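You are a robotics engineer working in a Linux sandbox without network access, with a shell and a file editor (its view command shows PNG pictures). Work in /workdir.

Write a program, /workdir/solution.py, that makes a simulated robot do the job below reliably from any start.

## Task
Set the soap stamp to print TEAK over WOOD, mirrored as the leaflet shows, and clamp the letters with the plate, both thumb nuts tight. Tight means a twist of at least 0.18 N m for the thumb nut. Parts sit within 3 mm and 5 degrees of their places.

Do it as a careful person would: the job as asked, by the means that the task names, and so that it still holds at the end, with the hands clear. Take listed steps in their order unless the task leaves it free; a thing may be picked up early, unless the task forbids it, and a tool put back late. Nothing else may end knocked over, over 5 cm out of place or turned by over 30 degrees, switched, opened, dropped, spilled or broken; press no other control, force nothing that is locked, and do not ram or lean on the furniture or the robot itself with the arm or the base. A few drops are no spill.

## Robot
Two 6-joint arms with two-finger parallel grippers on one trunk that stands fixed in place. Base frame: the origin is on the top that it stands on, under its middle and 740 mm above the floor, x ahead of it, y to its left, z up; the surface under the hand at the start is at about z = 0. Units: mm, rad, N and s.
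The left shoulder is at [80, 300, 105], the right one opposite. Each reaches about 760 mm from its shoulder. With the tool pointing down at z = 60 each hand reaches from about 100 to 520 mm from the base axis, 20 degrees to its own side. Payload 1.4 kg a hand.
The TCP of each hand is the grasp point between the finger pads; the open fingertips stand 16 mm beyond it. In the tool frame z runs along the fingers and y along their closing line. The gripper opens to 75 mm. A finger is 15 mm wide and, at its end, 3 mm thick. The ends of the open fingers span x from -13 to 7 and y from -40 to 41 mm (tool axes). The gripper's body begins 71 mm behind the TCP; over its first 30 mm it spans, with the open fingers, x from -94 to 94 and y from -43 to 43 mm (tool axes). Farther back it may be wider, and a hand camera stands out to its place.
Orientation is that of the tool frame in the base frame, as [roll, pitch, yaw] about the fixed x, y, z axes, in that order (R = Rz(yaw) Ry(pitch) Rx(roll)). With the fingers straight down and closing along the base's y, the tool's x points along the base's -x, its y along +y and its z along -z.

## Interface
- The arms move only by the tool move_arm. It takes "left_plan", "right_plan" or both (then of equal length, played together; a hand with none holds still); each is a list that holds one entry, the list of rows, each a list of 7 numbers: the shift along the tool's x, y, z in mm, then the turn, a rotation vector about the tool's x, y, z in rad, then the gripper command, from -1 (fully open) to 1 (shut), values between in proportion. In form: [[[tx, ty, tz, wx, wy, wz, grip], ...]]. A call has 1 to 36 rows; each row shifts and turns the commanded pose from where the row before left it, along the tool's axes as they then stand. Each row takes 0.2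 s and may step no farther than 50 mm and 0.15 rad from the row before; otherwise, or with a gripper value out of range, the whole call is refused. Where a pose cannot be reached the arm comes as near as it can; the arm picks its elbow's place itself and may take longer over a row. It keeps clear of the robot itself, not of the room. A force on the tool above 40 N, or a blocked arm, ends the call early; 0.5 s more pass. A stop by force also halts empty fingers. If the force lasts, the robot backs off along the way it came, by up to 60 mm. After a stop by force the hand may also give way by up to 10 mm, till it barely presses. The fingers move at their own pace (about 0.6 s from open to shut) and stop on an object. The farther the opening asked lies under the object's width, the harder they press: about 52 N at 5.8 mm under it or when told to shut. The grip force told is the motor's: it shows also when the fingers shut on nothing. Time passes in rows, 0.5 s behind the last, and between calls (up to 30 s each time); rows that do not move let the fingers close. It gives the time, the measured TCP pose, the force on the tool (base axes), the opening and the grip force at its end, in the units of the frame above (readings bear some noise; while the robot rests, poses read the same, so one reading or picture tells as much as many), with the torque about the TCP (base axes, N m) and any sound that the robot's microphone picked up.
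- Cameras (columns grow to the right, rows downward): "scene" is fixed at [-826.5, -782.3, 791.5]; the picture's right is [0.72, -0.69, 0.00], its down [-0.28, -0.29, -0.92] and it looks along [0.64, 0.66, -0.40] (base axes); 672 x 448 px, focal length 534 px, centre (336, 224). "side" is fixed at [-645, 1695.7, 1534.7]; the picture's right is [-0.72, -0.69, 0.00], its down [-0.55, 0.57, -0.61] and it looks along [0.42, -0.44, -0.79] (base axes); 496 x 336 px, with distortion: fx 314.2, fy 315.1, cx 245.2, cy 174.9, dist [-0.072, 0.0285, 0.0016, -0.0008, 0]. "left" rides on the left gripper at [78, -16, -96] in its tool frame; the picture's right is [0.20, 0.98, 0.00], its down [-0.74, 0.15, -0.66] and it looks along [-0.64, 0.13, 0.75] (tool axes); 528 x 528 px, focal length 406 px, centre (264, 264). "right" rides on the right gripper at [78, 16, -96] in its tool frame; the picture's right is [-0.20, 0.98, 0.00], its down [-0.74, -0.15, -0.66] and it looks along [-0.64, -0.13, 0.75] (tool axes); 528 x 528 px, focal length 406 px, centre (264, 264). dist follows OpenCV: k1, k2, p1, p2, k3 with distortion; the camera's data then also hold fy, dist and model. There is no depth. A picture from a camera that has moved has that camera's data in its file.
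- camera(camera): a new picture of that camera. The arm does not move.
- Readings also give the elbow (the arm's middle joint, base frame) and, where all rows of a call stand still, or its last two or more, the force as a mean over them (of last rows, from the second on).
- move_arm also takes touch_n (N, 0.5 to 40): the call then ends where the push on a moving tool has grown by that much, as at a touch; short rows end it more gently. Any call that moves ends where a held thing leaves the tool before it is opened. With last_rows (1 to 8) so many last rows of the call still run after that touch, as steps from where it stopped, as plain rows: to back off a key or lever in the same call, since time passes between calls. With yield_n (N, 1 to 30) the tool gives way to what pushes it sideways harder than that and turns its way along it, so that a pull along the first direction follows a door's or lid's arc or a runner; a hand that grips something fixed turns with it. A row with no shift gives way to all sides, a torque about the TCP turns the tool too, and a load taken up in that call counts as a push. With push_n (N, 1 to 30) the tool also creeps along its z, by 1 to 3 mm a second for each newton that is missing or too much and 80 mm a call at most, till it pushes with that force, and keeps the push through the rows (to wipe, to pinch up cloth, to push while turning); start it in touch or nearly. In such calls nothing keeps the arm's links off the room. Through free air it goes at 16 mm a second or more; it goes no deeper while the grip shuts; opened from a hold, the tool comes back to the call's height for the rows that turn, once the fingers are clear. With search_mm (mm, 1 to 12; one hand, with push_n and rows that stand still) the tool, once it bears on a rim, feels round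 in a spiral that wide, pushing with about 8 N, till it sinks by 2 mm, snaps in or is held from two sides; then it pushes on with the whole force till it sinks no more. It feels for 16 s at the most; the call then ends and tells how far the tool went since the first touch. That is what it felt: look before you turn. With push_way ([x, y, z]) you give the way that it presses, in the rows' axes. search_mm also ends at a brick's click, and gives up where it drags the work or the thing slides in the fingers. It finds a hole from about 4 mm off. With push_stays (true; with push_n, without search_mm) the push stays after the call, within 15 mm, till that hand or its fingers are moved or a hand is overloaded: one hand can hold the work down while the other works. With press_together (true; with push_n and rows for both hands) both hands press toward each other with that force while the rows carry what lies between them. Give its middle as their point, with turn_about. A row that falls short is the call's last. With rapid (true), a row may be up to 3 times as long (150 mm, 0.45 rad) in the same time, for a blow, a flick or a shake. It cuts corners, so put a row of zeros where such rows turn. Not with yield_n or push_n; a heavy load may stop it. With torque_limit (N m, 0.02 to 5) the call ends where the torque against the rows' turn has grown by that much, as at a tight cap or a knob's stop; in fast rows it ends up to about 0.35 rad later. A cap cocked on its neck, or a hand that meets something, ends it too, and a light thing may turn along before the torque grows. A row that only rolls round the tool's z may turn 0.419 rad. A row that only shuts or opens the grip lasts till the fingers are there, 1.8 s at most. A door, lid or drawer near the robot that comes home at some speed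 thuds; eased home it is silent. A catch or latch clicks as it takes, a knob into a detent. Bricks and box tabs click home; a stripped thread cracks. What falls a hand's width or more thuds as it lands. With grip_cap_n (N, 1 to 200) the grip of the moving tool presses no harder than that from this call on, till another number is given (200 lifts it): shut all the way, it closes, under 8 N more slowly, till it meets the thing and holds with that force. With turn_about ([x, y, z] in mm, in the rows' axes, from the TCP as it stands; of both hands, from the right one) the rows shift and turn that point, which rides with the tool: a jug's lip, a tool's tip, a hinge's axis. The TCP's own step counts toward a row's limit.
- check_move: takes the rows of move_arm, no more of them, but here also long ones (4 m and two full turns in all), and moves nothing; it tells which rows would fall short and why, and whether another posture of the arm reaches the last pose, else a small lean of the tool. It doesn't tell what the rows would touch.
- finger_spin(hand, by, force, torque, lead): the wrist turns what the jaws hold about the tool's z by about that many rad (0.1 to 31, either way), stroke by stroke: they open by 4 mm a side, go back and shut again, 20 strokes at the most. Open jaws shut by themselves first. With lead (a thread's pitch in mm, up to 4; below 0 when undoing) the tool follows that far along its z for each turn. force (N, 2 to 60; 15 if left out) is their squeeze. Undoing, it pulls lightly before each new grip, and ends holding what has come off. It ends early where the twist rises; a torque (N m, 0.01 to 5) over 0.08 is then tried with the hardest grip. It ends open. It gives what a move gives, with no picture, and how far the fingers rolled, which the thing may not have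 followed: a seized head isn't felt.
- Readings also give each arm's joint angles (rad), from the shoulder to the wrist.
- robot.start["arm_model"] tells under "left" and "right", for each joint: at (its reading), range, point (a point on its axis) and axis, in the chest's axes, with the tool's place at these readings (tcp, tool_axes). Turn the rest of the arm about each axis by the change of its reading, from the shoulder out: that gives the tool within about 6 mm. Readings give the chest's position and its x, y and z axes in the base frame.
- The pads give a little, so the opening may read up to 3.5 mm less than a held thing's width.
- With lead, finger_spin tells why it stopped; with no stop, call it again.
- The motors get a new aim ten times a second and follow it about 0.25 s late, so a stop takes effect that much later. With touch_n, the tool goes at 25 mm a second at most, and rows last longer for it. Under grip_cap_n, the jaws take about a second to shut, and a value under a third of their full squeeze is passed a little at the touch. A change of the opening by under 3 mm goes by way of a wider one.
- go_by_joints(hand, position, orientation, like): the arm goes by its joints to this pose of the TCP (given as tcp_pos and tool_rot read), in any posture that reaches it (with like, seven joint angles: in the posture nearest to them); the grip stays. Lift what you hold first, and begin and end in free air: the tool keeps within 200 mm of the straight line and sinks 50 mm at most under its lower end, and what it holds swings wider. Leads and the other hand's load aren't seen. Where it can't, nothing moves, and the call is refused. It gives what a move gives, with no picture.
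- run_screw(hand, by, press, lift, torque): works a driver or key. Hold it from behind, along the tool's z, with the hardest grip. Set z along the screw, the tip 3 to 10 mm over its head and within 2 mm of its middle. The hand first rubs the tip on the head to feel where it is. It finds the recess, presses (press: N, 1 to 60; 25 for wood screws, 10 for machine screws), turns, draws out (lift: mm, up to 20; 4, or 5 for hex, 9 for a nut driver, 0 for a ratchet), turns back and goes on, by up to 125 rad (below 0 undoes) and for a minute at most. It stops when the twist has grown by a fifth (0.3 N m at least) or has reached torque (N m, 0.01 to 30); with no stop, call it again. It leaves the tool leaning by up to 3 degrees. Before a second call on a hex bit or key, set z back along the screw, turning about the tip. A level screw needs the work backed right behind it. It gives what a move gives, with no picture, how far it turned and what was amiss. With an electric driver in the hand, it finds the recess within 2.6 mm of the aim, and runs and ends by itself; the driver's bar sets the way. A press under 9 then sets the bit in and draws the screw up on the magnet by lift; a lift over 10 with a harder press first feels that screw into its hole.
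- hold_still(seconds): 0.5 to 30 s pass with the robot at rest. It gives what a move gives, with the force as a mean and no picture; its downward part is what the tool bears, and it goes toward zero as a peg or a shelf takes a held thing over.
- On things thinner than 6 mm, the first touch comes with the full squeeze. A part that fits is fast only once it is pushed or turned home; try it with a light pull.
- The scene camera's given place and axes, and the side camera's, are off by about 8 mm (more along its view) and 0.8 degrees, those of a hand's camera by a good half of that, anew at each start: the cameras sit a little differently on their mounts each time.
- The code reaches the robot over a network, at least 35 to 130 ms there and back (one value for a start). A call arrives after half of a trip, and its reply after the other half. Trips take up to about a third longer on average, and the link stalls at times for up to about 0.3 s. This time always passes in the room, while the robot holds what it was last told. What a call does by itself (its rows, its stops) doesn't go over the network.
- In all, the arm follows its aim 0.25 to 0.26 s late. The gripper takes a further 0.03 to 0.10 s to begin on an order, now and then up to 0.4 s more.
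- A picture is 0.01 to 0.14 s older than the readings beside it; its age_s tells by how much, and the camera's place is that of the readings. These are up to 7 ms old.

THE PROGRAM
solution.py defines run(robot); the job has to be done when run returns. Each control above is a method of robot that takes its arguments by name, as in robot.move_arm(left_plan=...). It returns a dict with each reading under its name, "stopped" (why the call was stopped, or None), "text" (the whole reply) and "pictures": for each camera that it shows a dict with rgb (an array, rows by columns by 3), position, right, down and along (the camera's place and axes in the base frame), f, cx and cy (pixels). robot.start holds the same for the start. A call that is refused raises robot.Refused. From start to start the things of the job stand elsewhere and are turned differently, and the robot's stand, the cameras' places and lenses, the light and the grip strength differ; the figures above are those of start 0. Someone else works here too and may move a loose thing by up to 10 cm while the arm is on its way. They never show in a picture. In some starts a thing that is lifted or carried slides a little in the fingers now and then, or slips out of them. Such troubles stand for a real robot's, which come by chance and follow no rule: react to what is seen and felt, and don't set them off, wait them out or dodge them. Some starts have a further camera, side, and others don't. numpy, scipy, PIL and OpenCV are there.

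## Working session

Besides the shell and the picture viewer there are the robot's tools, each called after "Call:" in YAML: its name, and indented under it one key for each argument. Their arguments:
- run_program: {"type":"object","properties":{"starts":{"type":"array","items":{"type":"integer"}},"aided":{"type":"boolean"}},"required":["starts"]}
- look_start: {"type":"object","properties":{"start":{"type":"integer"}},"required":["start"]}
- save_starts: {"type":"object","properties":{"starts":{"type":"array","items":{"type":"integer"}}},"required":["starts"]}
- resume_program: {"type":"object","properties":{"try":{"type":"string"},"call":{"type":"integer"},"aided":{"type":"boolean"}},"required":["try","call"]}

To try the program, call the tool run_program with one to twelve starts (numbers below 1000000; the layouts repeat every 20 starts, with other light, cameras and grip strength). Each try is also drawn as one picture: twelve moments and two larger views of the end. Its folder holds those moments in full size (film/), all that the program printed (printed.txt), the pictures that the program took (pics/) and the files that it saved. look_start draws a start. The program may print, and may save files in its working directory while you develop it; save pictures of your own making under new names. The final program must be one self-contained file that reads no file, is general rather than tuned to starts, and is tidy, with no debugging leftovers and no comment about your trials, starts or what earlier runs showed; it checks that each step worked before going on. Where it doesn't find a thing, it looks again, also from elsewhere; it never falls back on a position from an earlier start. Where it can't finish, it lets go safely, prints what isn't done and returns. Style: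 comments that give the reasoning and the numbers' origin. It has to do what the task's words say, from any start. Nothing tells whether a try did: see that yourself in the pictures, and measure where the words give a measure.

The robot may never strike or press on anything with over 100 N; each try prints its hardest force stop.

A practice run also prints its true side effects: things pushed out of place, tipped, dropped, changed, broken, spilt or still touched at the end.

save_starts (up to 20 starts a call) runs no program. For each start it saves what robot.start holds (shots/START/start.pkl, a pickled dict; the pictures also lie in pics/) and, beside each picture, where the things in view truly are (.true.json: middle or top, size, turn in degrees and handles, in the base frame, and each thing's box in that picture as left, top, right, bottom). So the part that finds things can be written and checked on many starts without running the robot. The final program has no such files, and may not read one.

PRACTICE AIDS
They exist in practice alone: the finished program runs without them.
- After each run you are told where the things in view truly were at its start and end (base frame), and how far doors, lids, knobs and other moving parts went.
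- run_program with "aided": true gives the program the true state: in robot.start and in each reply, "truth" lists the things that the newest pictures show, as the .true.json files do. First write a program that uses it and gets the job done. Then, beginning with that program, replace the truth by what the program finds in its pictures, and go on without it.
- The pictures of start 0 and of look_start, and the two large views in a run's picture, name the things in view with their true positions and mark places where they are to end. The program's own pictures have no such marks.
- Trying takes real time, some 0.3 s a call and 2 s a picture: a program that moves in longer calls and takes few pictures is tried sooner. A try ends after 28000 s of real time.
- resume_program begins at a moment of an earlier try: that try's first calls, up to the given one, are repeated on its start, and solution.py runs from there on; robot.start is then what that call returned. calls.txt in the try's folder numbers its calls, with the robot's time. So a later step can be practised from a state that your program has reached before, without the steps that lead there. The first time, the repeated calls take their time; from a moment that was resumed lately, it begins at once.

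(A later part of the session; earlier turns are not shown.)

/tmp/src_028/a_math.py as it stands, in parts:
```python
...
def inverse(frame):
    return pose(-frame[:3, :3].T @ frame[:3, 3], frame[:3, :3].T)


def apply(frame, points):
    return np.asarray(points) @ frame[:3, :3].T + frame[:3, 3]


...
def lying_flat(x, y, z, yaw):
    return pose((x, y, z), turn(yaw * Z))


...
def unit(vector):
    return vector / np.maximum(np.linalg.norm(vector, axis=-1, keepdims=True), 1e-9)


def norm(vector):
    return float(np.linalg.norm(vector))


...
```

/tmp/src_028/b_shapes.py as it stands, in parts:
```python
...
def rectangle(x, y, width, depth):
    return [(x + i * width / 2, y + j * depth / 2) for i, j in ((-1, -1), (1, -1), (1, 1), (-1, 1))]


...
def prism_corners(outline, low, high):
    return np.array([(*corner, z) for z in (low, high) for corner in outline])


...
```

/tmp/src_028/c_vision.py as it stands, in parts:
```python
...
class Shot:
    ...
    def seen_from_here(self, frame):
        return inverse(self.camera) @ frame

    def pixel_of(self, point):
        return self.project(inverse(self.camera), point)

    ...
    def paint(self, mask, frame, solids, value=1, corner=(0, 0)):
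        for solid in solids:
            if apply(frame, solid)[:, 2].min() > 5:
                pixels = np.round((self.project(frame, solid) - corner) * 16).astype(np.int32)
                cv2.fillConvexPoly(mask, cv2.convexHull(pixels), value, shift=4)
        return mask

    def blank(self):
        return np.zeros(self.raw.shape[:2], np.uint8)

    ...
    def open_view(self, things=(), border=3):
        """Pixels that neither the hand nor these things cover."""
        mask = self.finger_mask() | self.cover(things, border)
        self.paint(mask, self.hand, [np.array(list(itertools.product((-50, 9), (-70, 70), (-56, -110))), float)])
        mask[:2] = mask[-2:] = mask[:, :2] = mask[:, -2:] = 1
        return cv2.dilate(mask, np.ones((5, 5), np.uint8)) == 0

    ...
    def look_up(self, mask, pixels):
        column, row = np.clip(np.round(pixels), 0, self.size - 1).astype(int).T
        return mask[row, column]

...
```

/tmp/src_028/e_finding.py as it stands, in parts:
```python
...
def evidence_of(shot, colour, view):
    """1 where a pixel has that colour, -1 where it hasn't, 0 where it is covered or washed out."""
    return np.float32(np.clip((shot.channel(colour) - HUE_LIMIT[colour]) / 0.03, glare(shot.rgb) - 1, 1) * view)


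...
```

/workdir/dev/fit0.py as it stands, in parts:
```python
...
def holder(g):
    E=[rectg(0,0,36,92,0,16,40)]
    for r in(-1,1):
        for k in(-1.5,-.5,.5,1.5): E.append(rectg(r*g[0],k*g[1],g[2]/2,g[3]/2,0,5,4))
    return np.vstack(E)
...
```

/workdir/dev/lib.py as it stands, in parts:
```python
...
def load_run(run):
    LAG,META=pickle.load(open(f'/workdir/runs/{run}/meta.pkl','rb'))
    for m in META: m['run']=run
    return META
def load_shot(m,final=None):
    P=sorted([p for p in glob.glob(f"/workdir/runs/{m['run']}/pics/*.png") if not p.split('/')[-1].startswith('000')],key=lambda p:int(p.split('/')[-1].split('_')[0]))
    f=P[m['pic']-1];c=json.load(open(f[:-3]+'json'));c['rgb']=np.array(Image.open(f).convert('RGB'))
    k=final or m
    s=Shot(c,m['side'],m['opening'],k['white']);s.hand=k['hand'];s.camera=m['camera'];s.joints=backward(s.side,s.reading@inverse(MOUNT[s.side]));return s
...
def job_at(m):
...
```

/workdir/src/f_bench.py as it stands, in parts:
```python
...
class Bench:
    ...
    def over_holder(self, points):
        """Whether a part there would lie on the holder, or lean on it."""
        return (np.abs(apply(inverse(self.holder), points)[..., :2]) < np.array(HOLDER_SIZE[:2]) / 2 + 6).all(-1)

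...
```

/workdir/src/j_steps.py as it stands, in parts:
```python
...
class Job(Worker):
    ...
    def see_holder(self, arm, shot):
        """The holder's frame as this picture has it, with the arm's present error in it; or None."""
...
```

```bash
cd /workdir && cat src/c_vision.py
```

```text
# ----------------------------------------------------------------------------------------------
# Pictures
# ----------------------------------------------------------------------------------------------

# The left hand is the mirror image of the right one.
HANDED = {"left": -1, "right": 1}
MOUNT = {side: pose((78.3, 16.2 * sign, -96.2), Rotation.from_matrix(
    [[-0.2029 * sign, -0.7384, -0.6432], [0.9792, -0.1528 * sign, -0.1335 * sign],
     [0.0, -0.6569, 0.7540]]).as_matrix()) for side, sign in HANDED.items()}
FULL_OPENING = 75.0

# The outline of a finger as the hand's camera sees it, as (tool x, outwards from the pad, tool z):
# tip, outside of the tip, knee, root, and both ends of the pad's far edge. First the finger on
# the camera's side, then the other.
FINGER_OUTLINES = np.array([
    [(5.1, 0, 16), (6.5, 1.8, 13.9), (6.5, 6.6, -13.1), (6.6, 19.9, -45.1), (-15.5, 0, 14.3), (-41.9, 0, -37.6)],
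    [(5.0, 0, 16), (7.4, 1.3, 13.2), (7.5, 5.9, -13.7), (8.0, 18.7, -45.5), (-8.7, 0, 13.2), (-45.0, 0, -36.8)]])
# Cross-sections of a finger: tool z, far edge, near edge, thickness.
FINGER_SECTIONS = np.array([(16, -7, 5.5, 1.5), (13, -9.5, 7, 2.2), (-13, -28, 7, 6.6),
                            (-45, -51, 7.5, 20), (-71, -69, 7.5, 22)])


def finger_corners(opening, sign, sections):
    return np.array([(x, sign * (opening / 2 + outwards), z) for z, far, near, thick in sections
                     for x in (far, near) for outwards in (0, thick)])


def glare(colours):
    """1 where the lamp's reflection has washed out the hue, as it may on a whole face."""
    return ramp(colours.mean(-1), 200, 225)


class Shot:
    """One picture of a hand camera, with where that camera stood."""

    def __init__(self, picture, side, opening, white):
        self.side, self.opening = side, opening
        self.focal = picture["f"]
        self.centre = np.array([picture["cx"], picture["cy"]]) - 0.5     # pixels count from 0
        axes = np.array([picture["right"], picture["down"], picture["along"]]).T
        self.reading = pose(picture["position"], Rotation.from_matrix(axes).as_matrix())
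        self.camera = self.reading              # in the base frame; calibration improves on it
        self.hand = inverse(MOUNT[side])        # the tool's frame in the camera's
        self.raw = np.asarray(picture["rgb"])
        self.size = np.array(self.raw.shape[1::-1])
        self.balance(white)

    def balance(self, white):
        """Takes out the colour cast. The materials are told apart by hue, as shadows are deep."""
        self.rgb = cv2.GaussianBlur(self.raw * np.float32(white.mean() / white), (0, 0), 0.6)

    def channel(self, colour, rgb=None):
        red, green, blue = np.moveaxis(self.rgb if rgb is None else rgb, -1, 0)
        excess = {"blue": lambda: blue - red,
                  # Wood is orange.
                  "red": lambda: red - np.maximum(green, blue) - 0.7 * np.maximum(green - blue, 0),
                  "steel": lambda: 2 * (np.minimum(red, blue) - green),      # all round it is green, blue or yellow
                  # Wood is as yellow as brass, but redder.
                  "brass": lambda: np.minimum(red, green) - blue - 0.5 * np.maximum(red - green, 0)}
        return excess[colour]() / (red + green + blue + 15)

    def project(self, frame, points):
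        """Pixels of points that are given in a frame, itself given in the camera's."""
        seen = apply(frame, points)
        return seen[..., :2] / np.maximum(seen[..., 2:], 1) * self.focal + self.centre

    def seen_from_here(self, frame):
        return inverse(self.camera) @ frame

    def pixel_of(self, point):
        return self.project(inverse(self.camera), point)

    def point_at(self, pixels, height):
        """Where the rays through these pixels come down to that height."""
        flat = (np.asarray(pixels, float) - self.centre) / self.focal
        rays = np.concatenate([flat, np.ones_like(flat[..., :1])], -1) @ self.camera[:3, :3].T
        return self.camera[:3, 3] + rays * (height - self.camera[2, 3]) / np.minimum(rays[..., 2:], -1e-3)

    def paint(self, mask, frame, solids, value=1, corner=(0, 0)):
        for solid in solids:
            if apply(frame, solid)[:, 2].min() > 5:
                pixels = np.round((self.project(frame, solid) - corner) * 16).astype(np.int32)
                cv2.fillConvexPoly(mask, cv2.convexHull(pixels), value, shift=4)
        return mask

    def blank(self):
        return np.zeros(self.raw.shape[:2], np.uint8)

    def finger_mask(self):
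        solids = [finger_corners(self.opening, sign, FINGER_SECTIONS[i:i + 2])
                  for sign in (-1, 1) for i in range(len(FINGER_SECTIONS) - 1)]
        return self.paint(self.blank(), self.hand, solids)

    def cover(self, things, border):
        """Mask of these things (frame in the camera's, shape), widened by a border in pixels."""
        mask = self.blank()
        for frame, shape in things:
            self.paint(mask, frame, shape.solids)
        return cv2.dilate(mask, np.ones((border, border), np.uint8))

    def open_view(self, things=(), border=3):
        """Pixels that neither the hand nor these things cover."""
        mask = self.finger_mask() | self.cover(things, border)
        self.paint(mask, self.hand, [np.array(list(itertools.product((-50, 9), (-70, 70), (-56, -110))), float)])
        mask[:2] = mask[-2:] = mask[:, :2] = mask[:, -2:] = 1
        return cv2.dilate(mask, np.ones((5, 5), np.uint8)) == 0

    @staticmethod
    def well_inside(view):
        return cv2.erode(np.uint8(view), np.ones((31, 31), np.uint8), borderValue=0) > 0

    def look_up(self, mask, pixels):
        column, row = np.clip(np.round(pixels), 0, self.size - 1).astype(int).T
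        return mask[row, column]

    def across(self, pixels, normals, offsets):
        """Colours along each normal, averaged over a little of the edge."""
        along = np.c_[normals[:, 1], -normals[:, 0]]
        total = 0
        for aside in (-1.2, 0, 1.2):
            at = np.float32((pixels + aside * along)[:, None] + offsets[:, None] * normals[:, None])
            total = total + cv2.remap(self.rgb, at[..., 0], at[..., 1], cv2.INTER_LINEAR,
                                      borderMode=cv2.BORDER_REPLICATE)
        return total / 3

    def normals(self, frame, points, directions, outwards):
        pixels = self.project(frame, points)
        along = unit(self.project(frame, points + 0.1 * directions) - pixels)
        normals = np.c_[-along[:, 1], along[:, 0]]
        leaving = ((self.project(frame, points + 0.1 * outwards) - pixels) * normals).sum(1)
        return pixels, normals * np.where(leaving < 0, -1, 1)[:, None]


def strongest(evidence, sharpness, offsets, reach):
    """For each row, the offset of the best peak of evidence, set finely by the peak of sharpness."""
    peaks = np.zeros(evidence.shape, bool)
    peaks[:, 2:-2] = (evidence[:, 2:-2] >= evidence[:, 1:-3]) & (evidence[:, 2:-2] > evidence[:, 3:-1])
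    worth = np.where(peaks & (evidence > 1), np.sqrt(np.abs(evidence)), 0) * np.exp(-0.5 * (offsets / reach) ** 2)
    close = np.abs(np.arange(len(offsets)) - worth.argmax(1)[:, None]) <= 2
    best = np.clip(np.where(close, sharpness, -np.inf).argmax(1), 1, len(offsets) - 2)
    before, at, after = (sharpness[np.arange(len(best)), best + i] for i in (-1, 0, 1))
    fine = np.clip(0.25 * (before - after) / np.minimum(before - 2 * at + after, -1e-6), -0.25, 0.25)
    return offsets[best] + fine, worth.max(1) > 0


def match_edges(shot, shape, frame, view, reach, folds):
    """Finds the shape's visible edges within reach pixels of where the frame puts them."""
    points, directions, face, other, kind = np.split(shape.edges, [3, 6, 9, 12], axis=1)
    eye = inverse(frame)[:3, 3]
    facing, other_facing = ((unit(eye - points) * normal).sum(1) for normal in (face, other))
    rim = kind[:, 0] == RIM
    outline = (facing * other_facing < 0) & (~rim | (facing > 0) & (shape.colour != "blue"))
    fold = (facing > 0.06) & (other_facing > 0.06) & ((face * other).sum(1) < 0.7)      # blunt ones don't show
    outwards = np.where(outline[:, None], face + other, other)
    if len(shape.solids) > 1:       # an outline in front of the part itself has no change of hue
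        outline &= ~shape.meets(eye, points + 0.4 * outwards, beyond=True)
    if len(shape.bulk) > 1:
        hidden = shape.meets(eye, points)
        outline, fold = outline & ~hidden, fold & ~hidden
    wanted = (outline & (folds | ~rim) | fold & folds) & shot.look_up(view, shot.project(frame, points))
    if wanted.sum() < 8:
        return None
    points, outline, rim = points[wanted], outline[wanted, None], rim[wanted, None]
    pixels, normals = shot.normals(frame, points, directions[wanted], outwards[wanted])
    offsets = np.arange(-reach - 2, reach + 2.01, 0.5)
    colours = shot.across(pixels, normals, offsets)
    hue = shot.channel(shape.colour, colours)
    change = colours[:, 2:] - colours[:, :-2]
    brightness = colours.mean(2)[:, 1:-1] + 12
    # The wall of an opening is darker than the face round it. 1 is what stands out of the grain.
    sharpness = np.where(rim, -change.mean(2), np.linalg.norm(change, axis=2) / np.sqrt(3))
    leaves_part = np.maximum((hue[:, :-2] - hue[:, 2:]) / 0.02, -glare(colours[:, :-2]) * change.mean(2) / 8)
    evidence = np.where(outline & ~rim, leaves_part, sharpness / brightness / 0.04)
    found_at, found = strongest(evidence, sharpness, offsets[1:-1], reach)
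    return points[found], (pixels + normals * found_at[:, None])[found], normals[found], len(points)


class Fit:
    """A frame in the camera's frame, with how well the picture bears it out."""

    def __init__(self, frame, information, matched, expected):
        self.frame, self.information, self.matched = frame, information, matched
        self.share = matched / max(expected, 1)


def align(shot, matcher, frame, guess, trust, stages):
    """Moves the frame till its edges lie on those that the matcher finds, drawn towards the guess."""
    for reach, folds in stages:
        matches = matcher(frame, reach, folds)
        if matches is None or len(matches[0]) < 6:
            return Fit(guess, np.zeros((6, 6)), 0, 1)
        points, pixels, normals, expected = matches
        spread = max(0.5, reach / 4)
        for _ in range(3):
            misses = ((pixels - shot.project(frame, points)) * normals).sum(1)
            seen = apply(frame, points)
            slope = np.c_[normals, -(normals * seen[:, :2]).sum(1) / seen[:, 2]] * shot.focal / seen[:, 2:]
            slope = slope @ frame[:3, :3]
            slopes = np.c_[slope, np.cross(points, slope)]
            # Neighbours on an edge err alike, so each counts for a quarter; outliers for less.
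            weight = 0.25 / (spread ** 2 + misses ** 2)
            information = (slopes.T * weight) @ slopes
            frame = nudged(frame, np.linalg.solve(
                information + trust, slopes.T @ (weight * misses) + trust @ difference(frame, guess)))
    return Fit(frame, information, int((np.abs(misses) < 0.9).sum()), expected)


def fit_shape(shot, shape, guess, trust, reach, view=None, restarts=0):
    """Fits a shape from a guess that is within about reach pixels; poor fits are tried anew."""
    view = shot.open_view() if view is None else view

    def matcher(frame, within, folds):
        return match_edges(shot, shape, frame, view, within, folds)

    coarse = [(r, False) for r in (35, 25, 14, 8, 5) if r <= reach]
    fine = [(3, True), (2, True), (2, True)]
    best = align(shot, matcher, guess, guess, trust, coarse + [(4, True)] * (reach >= 4) + fine)
    scatter = np.linalg.cholesky(np.linalg.inv(trust + weights(2, 2, 1.5, *[1.5 / np.ptp(shape.corners)] * 3)))
    dice = np.random.default_rng(0)
    for _ in range(restarts):
        if best.share > 0.85:
            break
        again = align(shot, matcher, nudged(best.frame, scatter @ dice.normal(size=6)), guess, trust,
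                      [(7, True), (5, True)] + fine)
        best = again if again.matched > best.matched else best
    return best


def fit_fingers(shots):
    """The tool's frame in the camera's, from the outline of the open fingers in these shots."""
    first = shots[0]
    rows = []
    for outline, sign in zip(FINGER_OUTLINES, HANDED[first.side] * np.array([1, -1])):
        corners = (outline + (0, first.opening / 2, 0)) * (1, sign, 1)
        lines = [(0, 1, 2, Z), (1, 2, 8, Y), (2, 3, 8, Y), (4, 5, 12, -X - Y)]
        for start, end, count, outwards in lines + [(0, 4, 3, Z - Y)] * int(sign != HANDED[first.side]):
            along = corners[end] - corners[start]
            for share in (np.arange(count) + 1) / (count + 1) * (0.65 if end == 3 else 1):
                rows.append(np.r_[corners[start] + share * along, unit(along), outwards * (1, sign, 1)])
    points, directions, outwards = np.split(np.array(rows), 3, axis=1)

    def matcher(frame, reach, _):
        # The fingers are darker than the ground, and they alone stand still from shot to shot.
        pixels, normals = first.normals(frame, points, directions, outwards)
        offsets = np.arange(-reach - 2, reach + 2.01, 0.5)
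        grey = np.percentile([shot.across(pixels, normals, offsets).mean(2) for shot in shots], 70, axis=0)
        rise = grey[:, 2:] - grey[:, :-2]
        found_at, found = strongest(rise / 3, rise, offsets[1:-1], reach)
        return points[found], (pixels + normals * found_at[:, None])[found], normals[found], len(points)

    # The mount is off by about 5 mm but only 0.3 degrees an axis.
    guess = inverse(MOUNT[first.side])
    return align(first, matcher, guess, guess, weights(6, 6, 8, 0.002, 0.002, 0.002),
                 [(reach, False) for reach in (50, 35, 20, 10, 5, 3, 2)])
```

```bash
cd /workdir && sed -n 1,244p src/g_arm.py
```

```text
# ----------------------------------------------------------------------------------------------
# An arm
# ----------------------------------------------------------------------------------------------

TRAVEL_HEIGHT = 72.0        # for the lowest point in the hand: the set letters reach up to 53 mm
PAD = np.array([-1.5, 0.0, 11.0])       # middle of the part of the pads that grips, in the tool's frame
SAFE_MARGIN = 0.035         # rad from a joint's limit; the commanded pose is known to about 0.01

# Where an arm truly is differs from its readings by offsets of the six joints, a nudge of the tool
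# and a nudge of the whole arm. Gravity bends the shoulder down and tips the trunk a little.
USUAL_ERRORS = np.r_[0, 0.015, 0, 0, 0, 0, 1.3, 0, -1.5, 0, 0, 0, 0, 0, 0, 0, -0.014, 0]
ERROR_SPREADS = np.r_[[0.025] * 6, [0.8] * 3, [0.003] * 3, 5, 3, 2, 0.005, 0.01, 0.015]


class Setback(Exception):
    """A step went wrong, but can be begun anew."""


class Arm:
    """Poses are true ones, as well as the calibration knows them, unless they are called readings."""

    def __init__(self, robot, side, bench):
        self.robot, self.side, self.bench = robot, side, bench
        self.errors = USUAL_ERRORS
        self.hand, self.white = inverse(MOUNT[side]), np.ones(3)
        self.order = -1.0                   # the gripper's command
        self.held, self.grip = None, None   # the thing in the hand, and the tool's pose in its frame
        self.first_grip = None              # that pose as the fingers closed
        self.take_readings(robot.start)
        self.aim = self.reading             # the reading that the present command should give
        self.astray = False                 # whether the last move ended far from its aim
        self.open_shot = None               # any picture with the fingers open

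    def take_readings(self, reply):
        position, angles = reply[self.side + "_tcp_pos"], reply[self.side + "_tool_rot"]
        self.reading = pose(position, Rotation.from_euler("xyz", angles).as_matrix())
        self.width = reply[self.side + "_width"]
        self.force = np.array(reply[self.side + "_ft_force"])
        self.torque = np.array(reply[self.side + "_torque"])  #DBG

    def tool_at(self, joints, errors=None):
        errors = self.errors if errors is None else errors
        return nudged(nudged(np.eye(4), errors[12:]) @ forward(self.side, joints + errors[:6]), errors[6:12])

    def joints_for(self, tools):
        of_tool, of_arm = (inverse(nudged(np.eye(4), nudge)) for nudge in (self.errors[6:12], self.errors[12:]))
        return backward(self.side, of_arm @ tools @ of_tool) - self.errors[:6]

    @property
    def joints(self):
        return backward(self.side, self.reading)

    @property
    def tool(self):
        return self.tool_at(self.joints)

    @property
    def load(self):
        """The frame of the thing in the hand."""
        return self.tool @ inverse(self.grip)

    @property
    def dropped(self):
        return self.held is not None and self.width < 6

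    def closed_on(self, width):
        """The pads give: the opening may read up to 3.5 mm less than the width."""
        return -4.5 < self.width - width < 2

    @property
    def slid(self):
        """Whether the thing has moved so far in the fingers that it has to be taken anew."""
        return (norm(apply(self.grip, PAD) - apply(self.first_grip, PAD)) > 5.5
                or norm(difference(self.grip, self.first_grip)[3:]) > 14 * DEG)

    def margin(self, tools):
        joints = self.joints_for(tools)
        return np.minimum(joints - LOWEST, HIGHEST - joints).min(-1)

    def keeps_off_robot(self, tools):
        """Whether the forearm stays clear of the mast, and the hand of the other arm."""
        other = BASE[self.side][:2] * (1, -1)
        wrists = tools[..., :3, 3] - tools[..., :3, :3] @ WRIST_TO_TCP
        room = np.minimum(*(np.linalg.norm(place[..., :2] - other, axis=-1) for place in (wrists, tools[..., :3, 3])))
        return (room > 220) & (self.joints_for(tools)[..., 0] < 80 * DEG)

    def outline(self, opening=None):
        """The points of the hand and of what it holds, in the tool's frame."""
        points = hand_points(self.width if opening is None else opening)
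        if self.held is None:
            return points
        load = apply(inverse(self.grip), np.vstack([self.held.shape.corners, self.held.shape.edges[::5, :3]]))
        return np.vstack([points, np.c_[load, np.zeros(len(load))]])

    # Pictures

    def shoot(self):
        shot = Shot(self.robot.camera(camera=self.side)["pictures"][self.side], self.side, self.width, self.white)
        self.reading = shot.reading @ inverse(MOUNT[self.side])
        self.place_camera(shot)
        return shot

    def place_camera(self, shot):
        shot.hand = self.hand
        shot.joints = backward(self.side, shot.reading @ inverse(MOUNT[self.side]))
        shot.camera = self.tool_at(shot.joints) @ inverse(self.hand)

    # Moves

    def send(self, rows, pressing=False, **options):
        """Plays rows, 36 to a call. Returns the last reply; its "stopped" tells of an early end."""
        for start in range(0, len(rows), 36):
            part = [[float(value) for value in row] for row in rows[start:start + 36]]
            try:
                reply = self.robot.move_arm(**{self.side + "_plan": [part]}, **options)
            except self.robot.Refused as refusal:
                raise Setback(refusal) from refusal
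            self.take_readings(reply)
            way = [self.aim]
            for row in part:
                way += [nudged(way[-1], np.array(row[:6]) * share) for share in np.linspace(0, 1, 9)[1:]]
            if reply["stopped"]:    # the command stays on the rows' line, as far as the tool got
                self.aim = min(way, key=lambda there: norm(difference(there, self.reading) * (1, 1, 1, 300, 300, 300)))
                break
            self.aim = way[-1]
        # The soft joints come to rest about 1 mm off at random, and more with a load. So the aim
        # is drawn only part of the way to where they rest, unless the arm has found its own way.
        lag = difference(self.aim, self.reading)
        dbg("lag", self, lag, reply)  #DBG
        self.astray = norm(lag[:3]) > 14 or norm(lag[3:]) > 0.07
        self.aim = nudged(self.aim, lag * (1 if self.astray else 0 if pressing else 0.4))
        return reply

    def rows_through(self, readings, pace):
        """Rows from the commanded pose through these poses, slower at both ends. Pace is in mm a row."""
        poses = [self.aim, *readings]
        steps = [difference(a, b) for a, b in zip(poses, poses[1:])]
        lengths = np.r_[0, np.cumsum([max(norm(s[:3]), 300 * norm(s[3:]), 1e-6) for s in steps])]
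        marks = [0.0]
        while marks[-1] < lengths[-1]:
            marks.append(marks[-1] + min(pace, 6 + 0.7 * marks[-1], 4 + 0.45 * (lengths[-1] - marks[-1])))
        rows, here = [], self.aim
        for mark in np.array(marks[1:]) * lengths[-1] / marks[-1]:
            i = min(np.searchsorted(lengths, mark, side="right"), len(steps)) - 1
            there = nudged(poses[i], steps[i] * (mark - lengths[i]) / (lengths[i + 1] - lengths[i]))
            rows.append([*difference(here, there), self.order])
            here = there
        return rows

    def glide(self, *tools, pace=12.0, **options):
        """A short move in straight lines. Returns whether it ended at a limit of the torque."""
        if self.margin(np.array(tools)).min() < 0:
            raise Setback("that pose is out of reach")
        rows = self.rows_through([forward(self.side, self.joints_for(tool)) for tool in tools], pace)
        stopped = self.send(rows + [[0] * 6 + [self.order]], **options)["stopped"]
        if stopped and ("torque_limit" not in options or self.dropped):
            raise Setback(stopped)
        return bool(stopped)

    def lift(self, height):
        points = np.zeros((1, 4))
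        way = self.raised(self.joints, points, self.tool[2, 3] + height)
        self.send(self.rows_through([forward(self.side, joints) for joints in way[1:]], 12) + [[0] * 6 + [self.order]])
        if self.dropped:
            raise Setback("it has slipped out of the fingers")

    def relax(self):
        """Takes the command back to where the tool is, so that it presses on nothing."""
        self.glide(self.tool, pace=4, pressing=True)

    def order_opening(self, opening):
        """The fingers go to that opening during the next move."""
        self.order = float(np.clip(1 - opening / (FULL_OPENING / 2), -1, 1))

    def set_opening(self, opening):
        self.order_opening(opening)
        self.send([[0] * 6 + [self.order]], pressing=True)

    def raised(self, joints, points, height=TRAVEL_HEIGHT):
        """Joint angles step by step up to that height: straight up, or else from the shoulder."""
        way = [joints]
        while len(way) < 40:
            tool = self.tool_at(way[-1])
            lacking = height - clearance(placed(tool, points))
            if lacking < 1:
                break
            higher = shifted(tool, min(lacking, 8) * Z)
            straight = self.margin(higher) > SAFE_MARGIN
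            way.append(self.joints_for(higher) if straight else way[-1] - (0, 0.015, 0, 0, 0, 0))
        return way

    def route(self, goal, opening=None):
        """Joint angles up, over and down to the goal that keep off all known things, or None."""
        points, room = self.outline(opening), self.bench.obstacles(self.held)
        # For a short way with a small turn there is no need to go up first.
        far = norm((goal - self.tool)[:2, 3]) > 45 or norm(difference(self.tool, goal)[3:]) > 0.3
        height = TRAVEL_HEIGHT if far else 0
        up, down = self.raised(self.joints, points, height), self.raised(self.joints_for(goal), points, height)[::-1]

        def room_at(joints):
            return room(placed(self.tool_at(joints), points))

        def drawn_in(joints, radius):
            middle = backward(self.side, pose(BASE[self.side] + (radius, 0, 50), DOWN))
            return np.r_[joints[0], middle[1:5], joints[5]]

        if min(map(room_at, down)) < min(1.0, room_at(down[-1]) - 1):
            return None
        needed = min(10, room_at(up[-1]) - 1, room_at(down[0]) - 1)
        detours = [[]] + [[drawn_in(joints, radius) for joints in ends] for radius in (300, 230, 150)
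                          for ends in ([down[0]], [up[-1]], [up[-1], down[0]])]
        for detour in detours:
            corners, over = [up[-1], *detour, down[0]], []
            for a, b in zip(corners, corners[1:]):
                over += [self.raised(joints, points, height)[-1]
                         for joints in np.linspace(a, b, 2 + int(np.abs(b - a).max() / 0.05))[1:]]
            if all(room_at(joints) > needed for joints in over):
                return up[1:] + over + down[1:]
        return None

    def travel(self, goal, opening=None):
        way = self.route(goal, opening) if self.margin(goal) > 0 else None
        if way is None:
            raise Setback("there is no free way")
        rows = self.rows_through([forward(self.side, joints) for joints in way], 42.0 if self.held is None else 30.0)
        reply = self.send(rows + [[0] * 6 + [self.order]] * 2)
        if reply["stopped"] or self.astray:
            raise Setback(reply["stopped"] or "the arm does not get there")

    def facing(self, azimuth, radius, height):
        """Fingers down, by the readings, at a place round the arm's base. The azimuth counts inwards."""
        swing = turn(HANDED[self.side] * azimuth * DEG * Z)
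        reading = pose(BASE[self.side] * (1, 1, 0) + swing @ (radius, 0, height), swing @ DOWN)
        return self.tool_at(backward(self.side, reading))

    def park(self):
        """Out of the other arm's way, and clear of the work and of the wall."""
        room, points = self.bench.obstacles(), hand_points(FULL_OPENING)
        goal = max((self.facing(azimuth, 170, 160) for azimuth in (-40, -20, 0)),
                   key=lambda tool: min(10, room(placed(tool, points))))
        if norm(self.tool[:3, 3] - goal[:3, 3]) > 40:
            self.travel(goal)
```

```bash
cd /workdir && ls dev; ls runs | sed 's/_start.*//' | uniq -c | tail -14; grep -l "meta.pkl" dev/* /tmp/*.py | head; ls runs/030_start161/pics | head -8; cat dev/p1.py | head -50
```

```text
V.pkl
b1.py
b2.py
b3.py
base.py
bf.pkl
bk.pkl
c1.py
cal1.py
crop.py
data.pkl
data2.pkl
e1.py
e2.py
e3.py
ed.py
f1.py
fing.py
fing2.py
fit0.py
h1.py
hook.py
hp.pkl
k1.py
k2.py
k3.py
k4.py
k5.py
kin0.py
l1.py
land_009_start1.pkl
land_009_start4.pkl
land_009_start5.pkl
land_009_start6.pkl
land_009_start7.pkl
lg.sh
lib.py
ml.py
mont.py
n1.py
n2.py
n3.py
ov.py
p1.py
p2.py
p3.py
poses5.pkl
prep.py
prep2.py
q1.py
q2.py
q3.py
q4.py
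q5.py
r1.py
r2.py
r3.py
r4.py
s1.py
sag.py
sheet.py
show.py
sight.pkl
t.py
v1.py
v2.py
v3.py
v4.py
vb.py
w1.py
w2.py
w3.py
w4.py
x1.py
x2.py
x3.py
x4.py
x5.py
x6.py
x7.py
x8.py
x_drop.py
x_fault.py
x_topple.py
z1.py
      8 017
      1 018
     12 019
     12 020
     12 021
     12 022
     12 023
     12 024
     12 025
     12 026
      1 027
     12 028
      1 029
     12 030
dev/hook.py
dev/l1.py
dev/lib.py
dev/n3.py
/tmp/l1.py
/tmp/l2.py
/tmp/l3.py
000_left.json
000_left.png
000_right.json
000_right.png
000_scene.json
000_scene.png
000_side.json
000_side.png
def dbg(*a):pass
exec(open('/workdir/dev/lib.py').read())
def sim(s,seed,flip):
    j=true_job(s,seed,flip);b=j.bench;out=[]
    for a in j.arms: a.reading=a.aim=forward(a.side,a.joints_for(a.facing(-40,170,160)))
    def carry(t,goal,final,name):
        txt=name+('' if t.upright else '~')+':'
        for k in range(5):
            pl=Planner(j.arms,b,t,goal);p=pl.choose_grip()
            if p is None: txt+='NONE(%d,%d)'%tuple(t.middle[:2]);break
            a,g,d=p.arm,p.grip,p.direct;txt+=a.side[0]+('*' if p.approach.opening!=pl.grips.opening else '')
            if a.route(drawn_back(t.frame@g@p.approach.skew),p.approach.opening) is None: txt+='!way'
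            if d: break
            c=pl.choose_spot([(a,g,0.)])
            if c[2] is None: txt+='NOSPOT';break
            t.frame=c[2]@inverse(g)
            if t.frame[2,2]>.5: t.frame=lying_flat(*t.frame[:2,3],b.ground_at(t.middle),yaw_of(t.frame))
        else: txt+='LOOP'
        t.frame=b.holder@final;t.in_place=True;out.append(txt)
    for p in j.pockets:
        ts=[t for t in b.loose(BLOCK) if t.letter==p.letter]
        if ts: carry(ts[0],j.letter_goal(p),p.seat,p.letter)
        else: out.append(p.letter+'?')
    carry(b.loose(PLATE)[0],j.plate_goal(),pose(Z),'P')
    for side in(-1,1):
        if b.loose(NUT): carry(b.loose(NUT)[0],j.nut_goal(side),pose((side*STUD_X,0,6)),'n')
    return ' '.join(out)
seed=int(sys.argv[1])
for s in ([int(x) for x in sys.argv[2].split(',')] if len(sys.argv)>2 else range(20)):
    t=time.time();print(s,sim(s,seed*100+s,seed%2),'%.0fs'%(time.time()-t),flush=True)
```

```bash
cd /workdir && cat dev/lib.py; cat dev/ed.py
```

```text
import glob,pickle,time,sys
for _f in sorted(glob.glob('/workdir/src/[a-z]_*.py')): exec(compile(open(_f).read(),_f,'exec'))
np.set_printoptions(precision=2,suppress=True,linewidth=170)
def big(shot,k=2): return cv2.resize(np.clip(shot.rgb[:,:,::-1],0,255).astype('u1'),None,fx=k,fy=k,interpolation=cv2.INTER_CUBIC)
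def overlay(im,shot,shape,frame,k=2,view=None,r=14):
    m=match_edges(shot,shape,frame,shot.open_view() if view is None else view,2,True)
    if m is None: return im
    u=shot.project(frame,m[0]);res=((m[1]-u)*m[2]).sum(1)
    for p,e in zip(u,res): cv2.circle(im,tuple(np.round(((p+.5)*k-.5)*16).astype(int)),r,(0,255,0) if abs(e)<.9 else (0,0,255),-1,cv2.LINE_AA,4)
    return im
def cropat(im,u,h,k): return cv2.getRectSubPix(im,(h*k,h*k),(float((u[0]+.5)*k),float((u[1]+.5)*k)))[::-1,::-1].copy()
def mont(ims,cols,path='/workdir/pics/m.png'):
    h,w=ims[0].shape[:2];M=np.zeros((-(-len(ims)//cols)*h,cols*w,3),'u1')
    for k,i in enumerate(ims): M[k//cols*h:k//cols*h+h,k%cols*w:k%cols*w+w]=i if i.ndim==3 else i[...,None]
    cv2.imwrite(path,M)
def label(im,t): cv2.putText(im,t,(2,12),0,.4,(0,255,255),1);return im
import json
from PIL import Image
def load_run(run):
    LAG,META=pickle.load(open(f'/workdir/runs/{run}/meta.pkl','rb'))
    for m in META: m['run']=run
    return META
def load_shot(m,final=None):
    P=sorted([p for p in glob.glob(f"/workdir/runs/{m['run']}/pics/*.png") if not p.split('/')[-1].startswith('000')],key=lambda p:int(p.split('/')[-1].split('_')[0]))
    f=P[m['pic']-1];c=json.load(open(f[:-3]+'json'));c['rgb']=np.array(Image.open(f).convert('RGB'))
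    k=final or m
    s=Shot(c,m['side'],m['opening'],k['white']);s.hand=k['hand'];s.camera=m['camera'];s.joints=backward(s.side,s.reading@inverse(MOUNT[s.side]));return s
class FakeRobot:
    class Refused(Exception): pass
    def __init__(s): s.start=pickle.load(open('/workdir/shots/0/start.pkl','rb'))
_SH={'brass':BLOCK,'red':NUT,'steel':PLATE}
def job_at(m):
    "A Job as it stood at a picture of a run (errors as usual unless a state is given)"
    j=Job(FakeRobot());j.bench.set_holder(m['holder'])
    for c,f,l,ip in m['things']:
        t=Thing(_SH[c],f);t.in_place=ip;j.bench.things.append(t)
        if l: t.votes[LETTERS.index(l),0]=3
    a=[a for a in j.arms if a.side==m['side']][0];a.hand=m['hand'];a.width=m['opening']
    a.reading=a.aim=forward(a.side,a.joints_for(m['camera']@m['hand']))
    return j,a
def load_state(path):
    S=pickle.load(open(path,'rb'));j=Job(FakeRobot())
    def th(d):
        t=Thing(_SH[d['shape']],d['frame']);t.__dict__.update({**d,'shape':t.shape});return t
    j.bench.__dict__.update({**S['bench'],'things':[th(d) for d in S['bench']['things']]});j.bench.set_holder(j.bench.holder)
    for a,d in zip(j.arms,S['arms']):
        s=Shot.__new__(Shot);s.__dict__.update(d['open_shot']);a.__dict__.update({**d,'open_shot':s,'held':d['held'] and th(d['held'])})
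    return j,S['truth']
def true_layout(s):
    tr=[]
    for c in ('scene','side','left','right'):
        try: t=json.load(open(f'/workdir/shots/{s}/pics/000_{c}.true.json'))
        except FileNotFoundError: continue
        for x in (t if isinstance(t,list) else t['things']):
            if not any(y['name']==x['name'] and y['centre']==x['centre'] for y in tr): tr.append(x)
    return tr
def true_job(s,seed=None,flip=0):
    tr=true_layout(s);j=Job(FakeRobot());h=[t for t in tr if t['name']=='type holder'][0]
    j.bench.set_holder(lying_flat(*h['centre'][:2],HOLDER_TOP,h['yaw']*DEG));rng=np.random.default_rng(seed)
    for a in j.arms:
        if seed is not None: a.errors=USUAL_ERRORS+ERROR_SPREADS*rng.normal(size=18)*np.r_[[.8]*6,[.5]*12]
        a.open_shot=Shot(j.robot.start['pictures'][a.side],a.side,75,np.ones(3))
    for t in tr:
        n=t['name'];sh=BLOCK if 'block' in n else NUT if 'nut' in n else PLATE if 'plate' in n else None
        if sh is None: continue
        R=turn(t['yaw']*DEG*Z)@turn((1-2*flip)*t['tilt']*DEG*(Y if t['tilt']==90 else X))
        f=pose(np.array(t['centre'])-R@sh.middle,R)
        low=apply(f,sh.corners)[:,2].min();f[2,3]+=(t['foot_top_z'][0] if t['tilt']<5 else max(t['foot_top_z'][0],j.bench.ground_at(f[:3,3]) if sh is BLOCK else 0))-low
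        th=Thing(sh,f);th.worth=.004
        if sh is BLOCK: th.votes[LETTERS.index(n[7].upper()),0]=3
        j.bench.things.append(th)
    j.bench.search_anew();return j

def job_of(run,pic):
    "Job as at a picture, with the calibration of the survey"
    j,truth=load_state(f'/workdir/runs/{run}/state_survey.pkl');m=[m for m in load_run(run) if m['pic']==pic][0]
    j.bench.things=[]
    for c,f,l,ip in m['things']:
        t=Thing(_SH[c],f);t.in_place=ip;t.worth=.004;j.bench.things.append(t)
        if l: t.votes[LETTERS.index(l),0]=3
    a=[a for a in j.arms if a.side==m['side']][0];a.width=m['opening'];a.reading=a.aim=forward(a.side,a.joints_for(m['camera']@m['hand']))
    if m['held']: a.held=Thing(_SH[m['held']],a.tool@inverse(m['grip']));a.grip=a.first_grip=m['grip']
    return j,a,m
def th(t): return f"{t.shape.colour} {t.letter} {t.lead:.2f} {t.middle.round()} yaw {yaw_of(t.frame)/DEG:.0f} tilt {np.arccos(np.clip(t.frame[2,2],-1,1))/DEG:.0f}"
def sub(path,old,new,count=1):
    s=open(path).read();assert old in s,(path,old[:60]);open(path,'w').write(s.replace(old,new,count))
def between(path,a,b,new):
    s=open(path).read();i=s.index(a);j=s.index(b,i) if b else len(s);open(path,'w').write(s[:i]+new+s[j:])
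```

```bash
cd /workdir && cat > /tmp/s1.py <<'E'
def dbg(*a):pass
exec(open('/workdir/dev/lib.py').read())
def area(j,shot,holder,border=9,hz=20):
    b=j.bench
    things=[(shot.seen_from_here(holder@inverse(b.holder)@t.frame if t.in_place else t.frame),BLOCK) for t in b.all(BLOCK) if t.in_place or not b.over_holder(t.middle)]
    frame=shot.seen_from_here(holder)
    region=shot.paint(shot.blank(),frame,[prism_corners(rectangle(0,0,110,64),0,hz)])>0
    view=shot.open_view(things,border)
    ev=cv2.morphologyEx(np.uint8(evidence_of(shot,'brass',view&region)>0.5),cv2.MORPH_OPEN,np.ones((5,5),np.uint8))
    return ev.sum()*(frame[2,3]/shot.focal)**2,(region&shot.open_view()).sum()/max(region.sum(),1),ev
rows=[]
for run in sys.argv[1:]:
    M=load_run(run);out=[]
    for m in M:
        if m['pic']<26 or m['held']: continue
        h=m['holder'];ray=m['camera'][:3,3]-h[:3,3];sl=np.degrees(np.arccos(unit(ray)[2]))
        if not(25<sl<52 and norm(ray)<330): continue
        j,a=job_at(m);shot=load_shot(m)
        u=shot.pixel_of(h[:3,3])
        if not(60<u[0]<468 and 50<u[1]<330) or not shot.look_up(shot.open_view(),u[None])[0]: continue
        H=j.see_holder(a,shot)
        if H is None: out.append(f"p{m['pic']}:nofit");continue
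        A,sh,ev=area(j,shot,H)
        ht=[t for t in m['truth'] if t['name']=='type holder']
        G=lying_flat(*ht[0]['centre'][:2],HOLDER_TOP,ht[0]['yaw']*DEG)
        seats=[apply(inverse(h),t.middle) for t in j.bench.things if t.in_place]
        st=[]
        for t in m['now']:
            if 'block' in t['name']:
                p=apply(inverse(G),np.array(t['centre']))
                if abs(p[0])<98 and abs(p[1])<42 and not any(norm(p-s)<5 for s in seats): st.append(p.round().astype(int).tolist())
        out.append(f"p{m['pic']}:{A:.0f}"+(f"*{st[0]}".replace(' ','') if st else ''))
    print(run,' '.join(out),flush=True)
E
(python3 /tmp/s1.py 030_start16{0,1,2,3,4,5} > /tmp/o1 &  python3 /tmp/s1.py 030_start16{6,7,8,9} 030_start17{0,1} > /tmp/o2; wait); cat /tmp/o1 /tmp/o2
```

```text
030_start160 p48:0 p57:0 p58:0 p62:0 p67:583*[40,-14,9] p69:715*[40,-14,9] p70:27*[40,-14,9] p71:30*[40,-14,9] p75:0 p80:0 p86:0*[9,-17,16] p87:0*[9,-17,16] p88:0*[9,-17,16] p95:0 p102:35*[-18,-16,18] p106:0 p111:0 p116:0 p117:0
030_start161 p33:0 p38:112*[10,17,16] p86:19*[10,17,16] p87:30*[10,17,16]
030_start162 p47:0 p52:640*[22,-25,9] p54:513*[22,-25,9] p64:0 p73:0 p78:633*[-3,-22,9] p92:0 p98:67*[7,-24,18] p99:0*[7,-24,18] p106:0 p108:0 p118:0
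030_start163 p29:0 p34:0 p38:0 p46:0 p62:0
030_start164 p33:0 p38:0 p46:0 p47:0 p66:0 p74:0 p79:104*[27,-6,11] p80:33*[27,-6,11] p81:424*[27,-11,7] p82:636*[27,-11,7] p83:488*[27,-11,7] p91:0*[27,-11,7] p97:541*[27,-11,7] p99:96*[27,-11,7] p104:598*[27,-11,7] p109:0*[27,-11,7] p110:82*[27,-11,7] p125:0 p126:0 p130:252*[3,-10,9] p133:323*[3,-10,9] p135:492*[3,-10,9] p136:451*[3,-10,9] p137:400*[3,-10,9] p138:363*[3,-10,9] p139:415*[3,-10,9] p140:372*[3,-10,9] p141:404*[3,-10,9] p142:364*[3,-10,9] p150:0 p162:0 p168:13*[-30,-15,18] p177:0 p178:0
030_start165 p29:0 p38:0 p47:0 p52:0 p57:0 p58:0 p72:0 p78:0*[10,-16,18] p88:0*[10,-16,18] p90:0*[10,-16,18] p96:13*[10,-16,18] p100:36*[10,-16,18] p111:0*[10,-16,18] p113:0*[10,-16,18] p116:0*[10,-16,18] p121:0*[10,-16,18] p122:0*[10,-16,18]
030_start166 p34:0 p35:0 p40:0 p45:0 p50:0 p55:34*[2,-9,18] p56:15*[2,-9,18] p63:0 p64:0 p70:13*[-14,-12,18] p71:0*[-14,-12,18] p84:59*[-27,-16,17] p85:172*[-27,-16,17] p91:338*[-27,-16,17] p94:144*[-27,-16,17] p96:316*[-27,-16,17] p97:191*[-27,-16,17] p99:191*[-27,-16,17] p101:424*[-27,-16,17] p103:271*[-27,-16,17] p104:296*[-27,-16,17] p145:10*[-27,-16,17] p146:103*[-27,-16,17] p147:205*[-27,-16,17] p150:267*[-27,-16,17] p151:281*[-27,-16,17]
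030_start167 p29:0 p35:0 p36:0 p41:0 p51:227*[34,-16,9] p52:198*[34,-16,9] p53:621*[35,-17,9] p55:653*[35,-17,9] p65:0 p70:0 p75:0*[26,5,31] p78:25*[26,5,31] p116:57*[26,5,31] p121:158*[26,5,31]
030_start168 p29:0 p35:0 p36:0 p45:0 p47:0 p56:0 p60:459*[21,-14,9] p62:551*[21,-14,9] p72:0 p77:0 p83:0*[-7,-15,18] p84:0*[-7,-15,18] p85:0*[-7,-15,18] p93:0 p98:0 p103:0 p104:0 p105:0 p132:0 p133:0
030_start169 p29:0 p30:0 p43:0 p44:0 p63:0 p67:0 p82:0 p83:0 p87:0 p89:0 p110:0 p132:0 p137:0*[-16,-17,9] p138:28*[-16,-17,9] p140:489*[-16,-17,9] p141:510*[-16,-17,9] p151:0 p156:264*[-10,-9,18] p157:272*[-10,-9,18] p164:239*[-10,-10,18] p171:398*[1,-23,9] p174:437*[1,-23,9] p175:388*[1,-23,9] p176:377*[1,-23,9] p196:0 p199:0 p214:0 p219:0*[-25,-17,16] p220:0*[-25,-17,16] p229:0
030_start170 p34:0 p45:0 p50:0 p63:283*[-2,-6,9] p64:249*[-2,-6,9] p65:0*[-2,-6,9] p73:155*[-2,-6,9] p83:20*[-3,-7,9] p148:11*[-2,1,9]
030_start171 p33:0 p38:405*[-14,-5,18] p39:471*[-14,-5,18] p40:425*[-14,-5,18] p41:505*[-14,-5,18] p42:531*[-14,-5,18] p45:0 p46:0 p56:0*[-17,14,18] p57:54*[-17,14,18] p67:0 p73:5 p84:19 p89:49*[-25,-3,18] p92:59*[-25,-3,18] p93:150*[-25,-3,18] p141:221*[-25,-3,18] p143:46*[-25,-3,18] p146:137*[-25,-3,18]
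```

```bash
cd /workdir && sed -i "s/        A,sh,ev=area(j,shot,H)/        A=area(j,shot,H,3,36)[0];B=area(j,shot,H,5,36)[0]/; s/{A:.0f}\"+/{A:.0f}\/{B:.0f}\"+/; s/f\"\*{st\[0\]}\".replace(' ','')/'*'/; s/np.ones((5,5),np.uint8))$/np.ones((3,3),np.uint8))/" /tmp/s1.py && (python3 /tmp/s1.py 030_start16{0,1,2,3,4,5} $(cd runs; ls -d 025_*|head -6) > /tmp/o1 &  python3 /tmp/s1.py 030_start16{6,7,8,9} 030_start17{0,1} $(cd runs; ls -d 025_*|tail -6) > /tmp/o2; wait); cat /tmp/o1 /tmp/o2 | sed 's/ p[0-9]*:0\/0\b\([ ]\|$\)/ .\1/g; s/ p[0-9]*:0\/0\b\([ ]\|$\)/ .\1/g'
```

```text
030_start160 . . . . p67:625/620* p69:721/721* p70:30/30* p71:42/42* . . p86:0/0* p87:0/0* p88:0/0* p95:6/5 p102:44/39* . . . .
030_start161 . p38:213/178* p86:29/29* p87:107/92*
030_start162 . p52:663/663* p54:553/550* . . p78:684/673* . p98:129/107* p99:5/0* . . .
030_start163 . . . . .
030_start164 . . . . . . p79:165/146* p80:119/94* p81:474/460* p82:687/679* p83:539/527* p91:8/8* p97:575/566* p99:103/102* p104:653/640* p109:27/27* p110:126/114* . . p130:389/336* p133:356/348* p135:565/543* p136:528/503* p137:476/451* p138:411/395* p139:511/482* p140:438/419* p141:496/468* p142:436/416* . . p168:60/49* . .
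030_start165 . . . . . . . p78:0/0* p88:31/0* p90:94/72* p96:49/31* p100:163/131* p111:0/0* p113:15/8* p116:0/0* p121:0/0* p122:0/0*
025_start105 . . . . . . . . . . . . .
025_start120 . . . . . . . . . . . .
025_start124 . . . . . . . . . . . .
025_start134 . . . . . . . . . . .
025_start138 . . . . . . . .
025_start141 . . . . . . . .
030_start166 . . . . . p55:113/90* p56:35/30* . . p70:34/29* p71:0/0* p84:79/73* p85:287/252* p91:370/366* p94:164/160* p96:390/361* p97:228/220* p99:227/222* p101:510/486* p103:306/297* p104:363/335* p145:62/52* p146:150/133* p147:266/254* p150:308/299* p151:326/310*
030_start167 . . . . p51:268/253* p52:245/228* p53:661/654* p55:663/663* . . p75:0/0* p78:45/42* p116:132/110* p121:288/272*
030_start168 . . . . . . p60:544/520* p62:571/571* . . p83:3/0* p84:22/14* p85:38/26* . . . . p105:10/8 . .
030_start169 . . . . . . . . . . . . p137:60/60* p138:103/103* p140:527/527* p141:529/529* . p156:336/317* p157:339/328* p164:359/325* p171:445/433* p174:466/457* p175:417/411* p176:409/402* . . . p219:0/0* p220:0/0* .
030_start170 . . . p63:390/353* p64:348/320* p65:78/74* p73:257/233* p83:55/45* p148:117/85*
030_start171 . p38:454/439* p39:480/480* p40:440/440* p41:532/528* p42:556/547* . . p56:2/0* p57:111/95* . p73:364/350 p84:396/385 p89:143/119* p92:445/399* p93:557/507* p141:353/305* p143:193/155* p146:238/181*
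025_start142 p42:637/637* . . . . . . . .
025_start143 . . . . . . . . .
025_start148 . . . . . . . . . . . . . .
025_start149 . . . . . . . . . .
025_start151 . . . . . . . . . . . .
025_start94 . . . . . . . .
```

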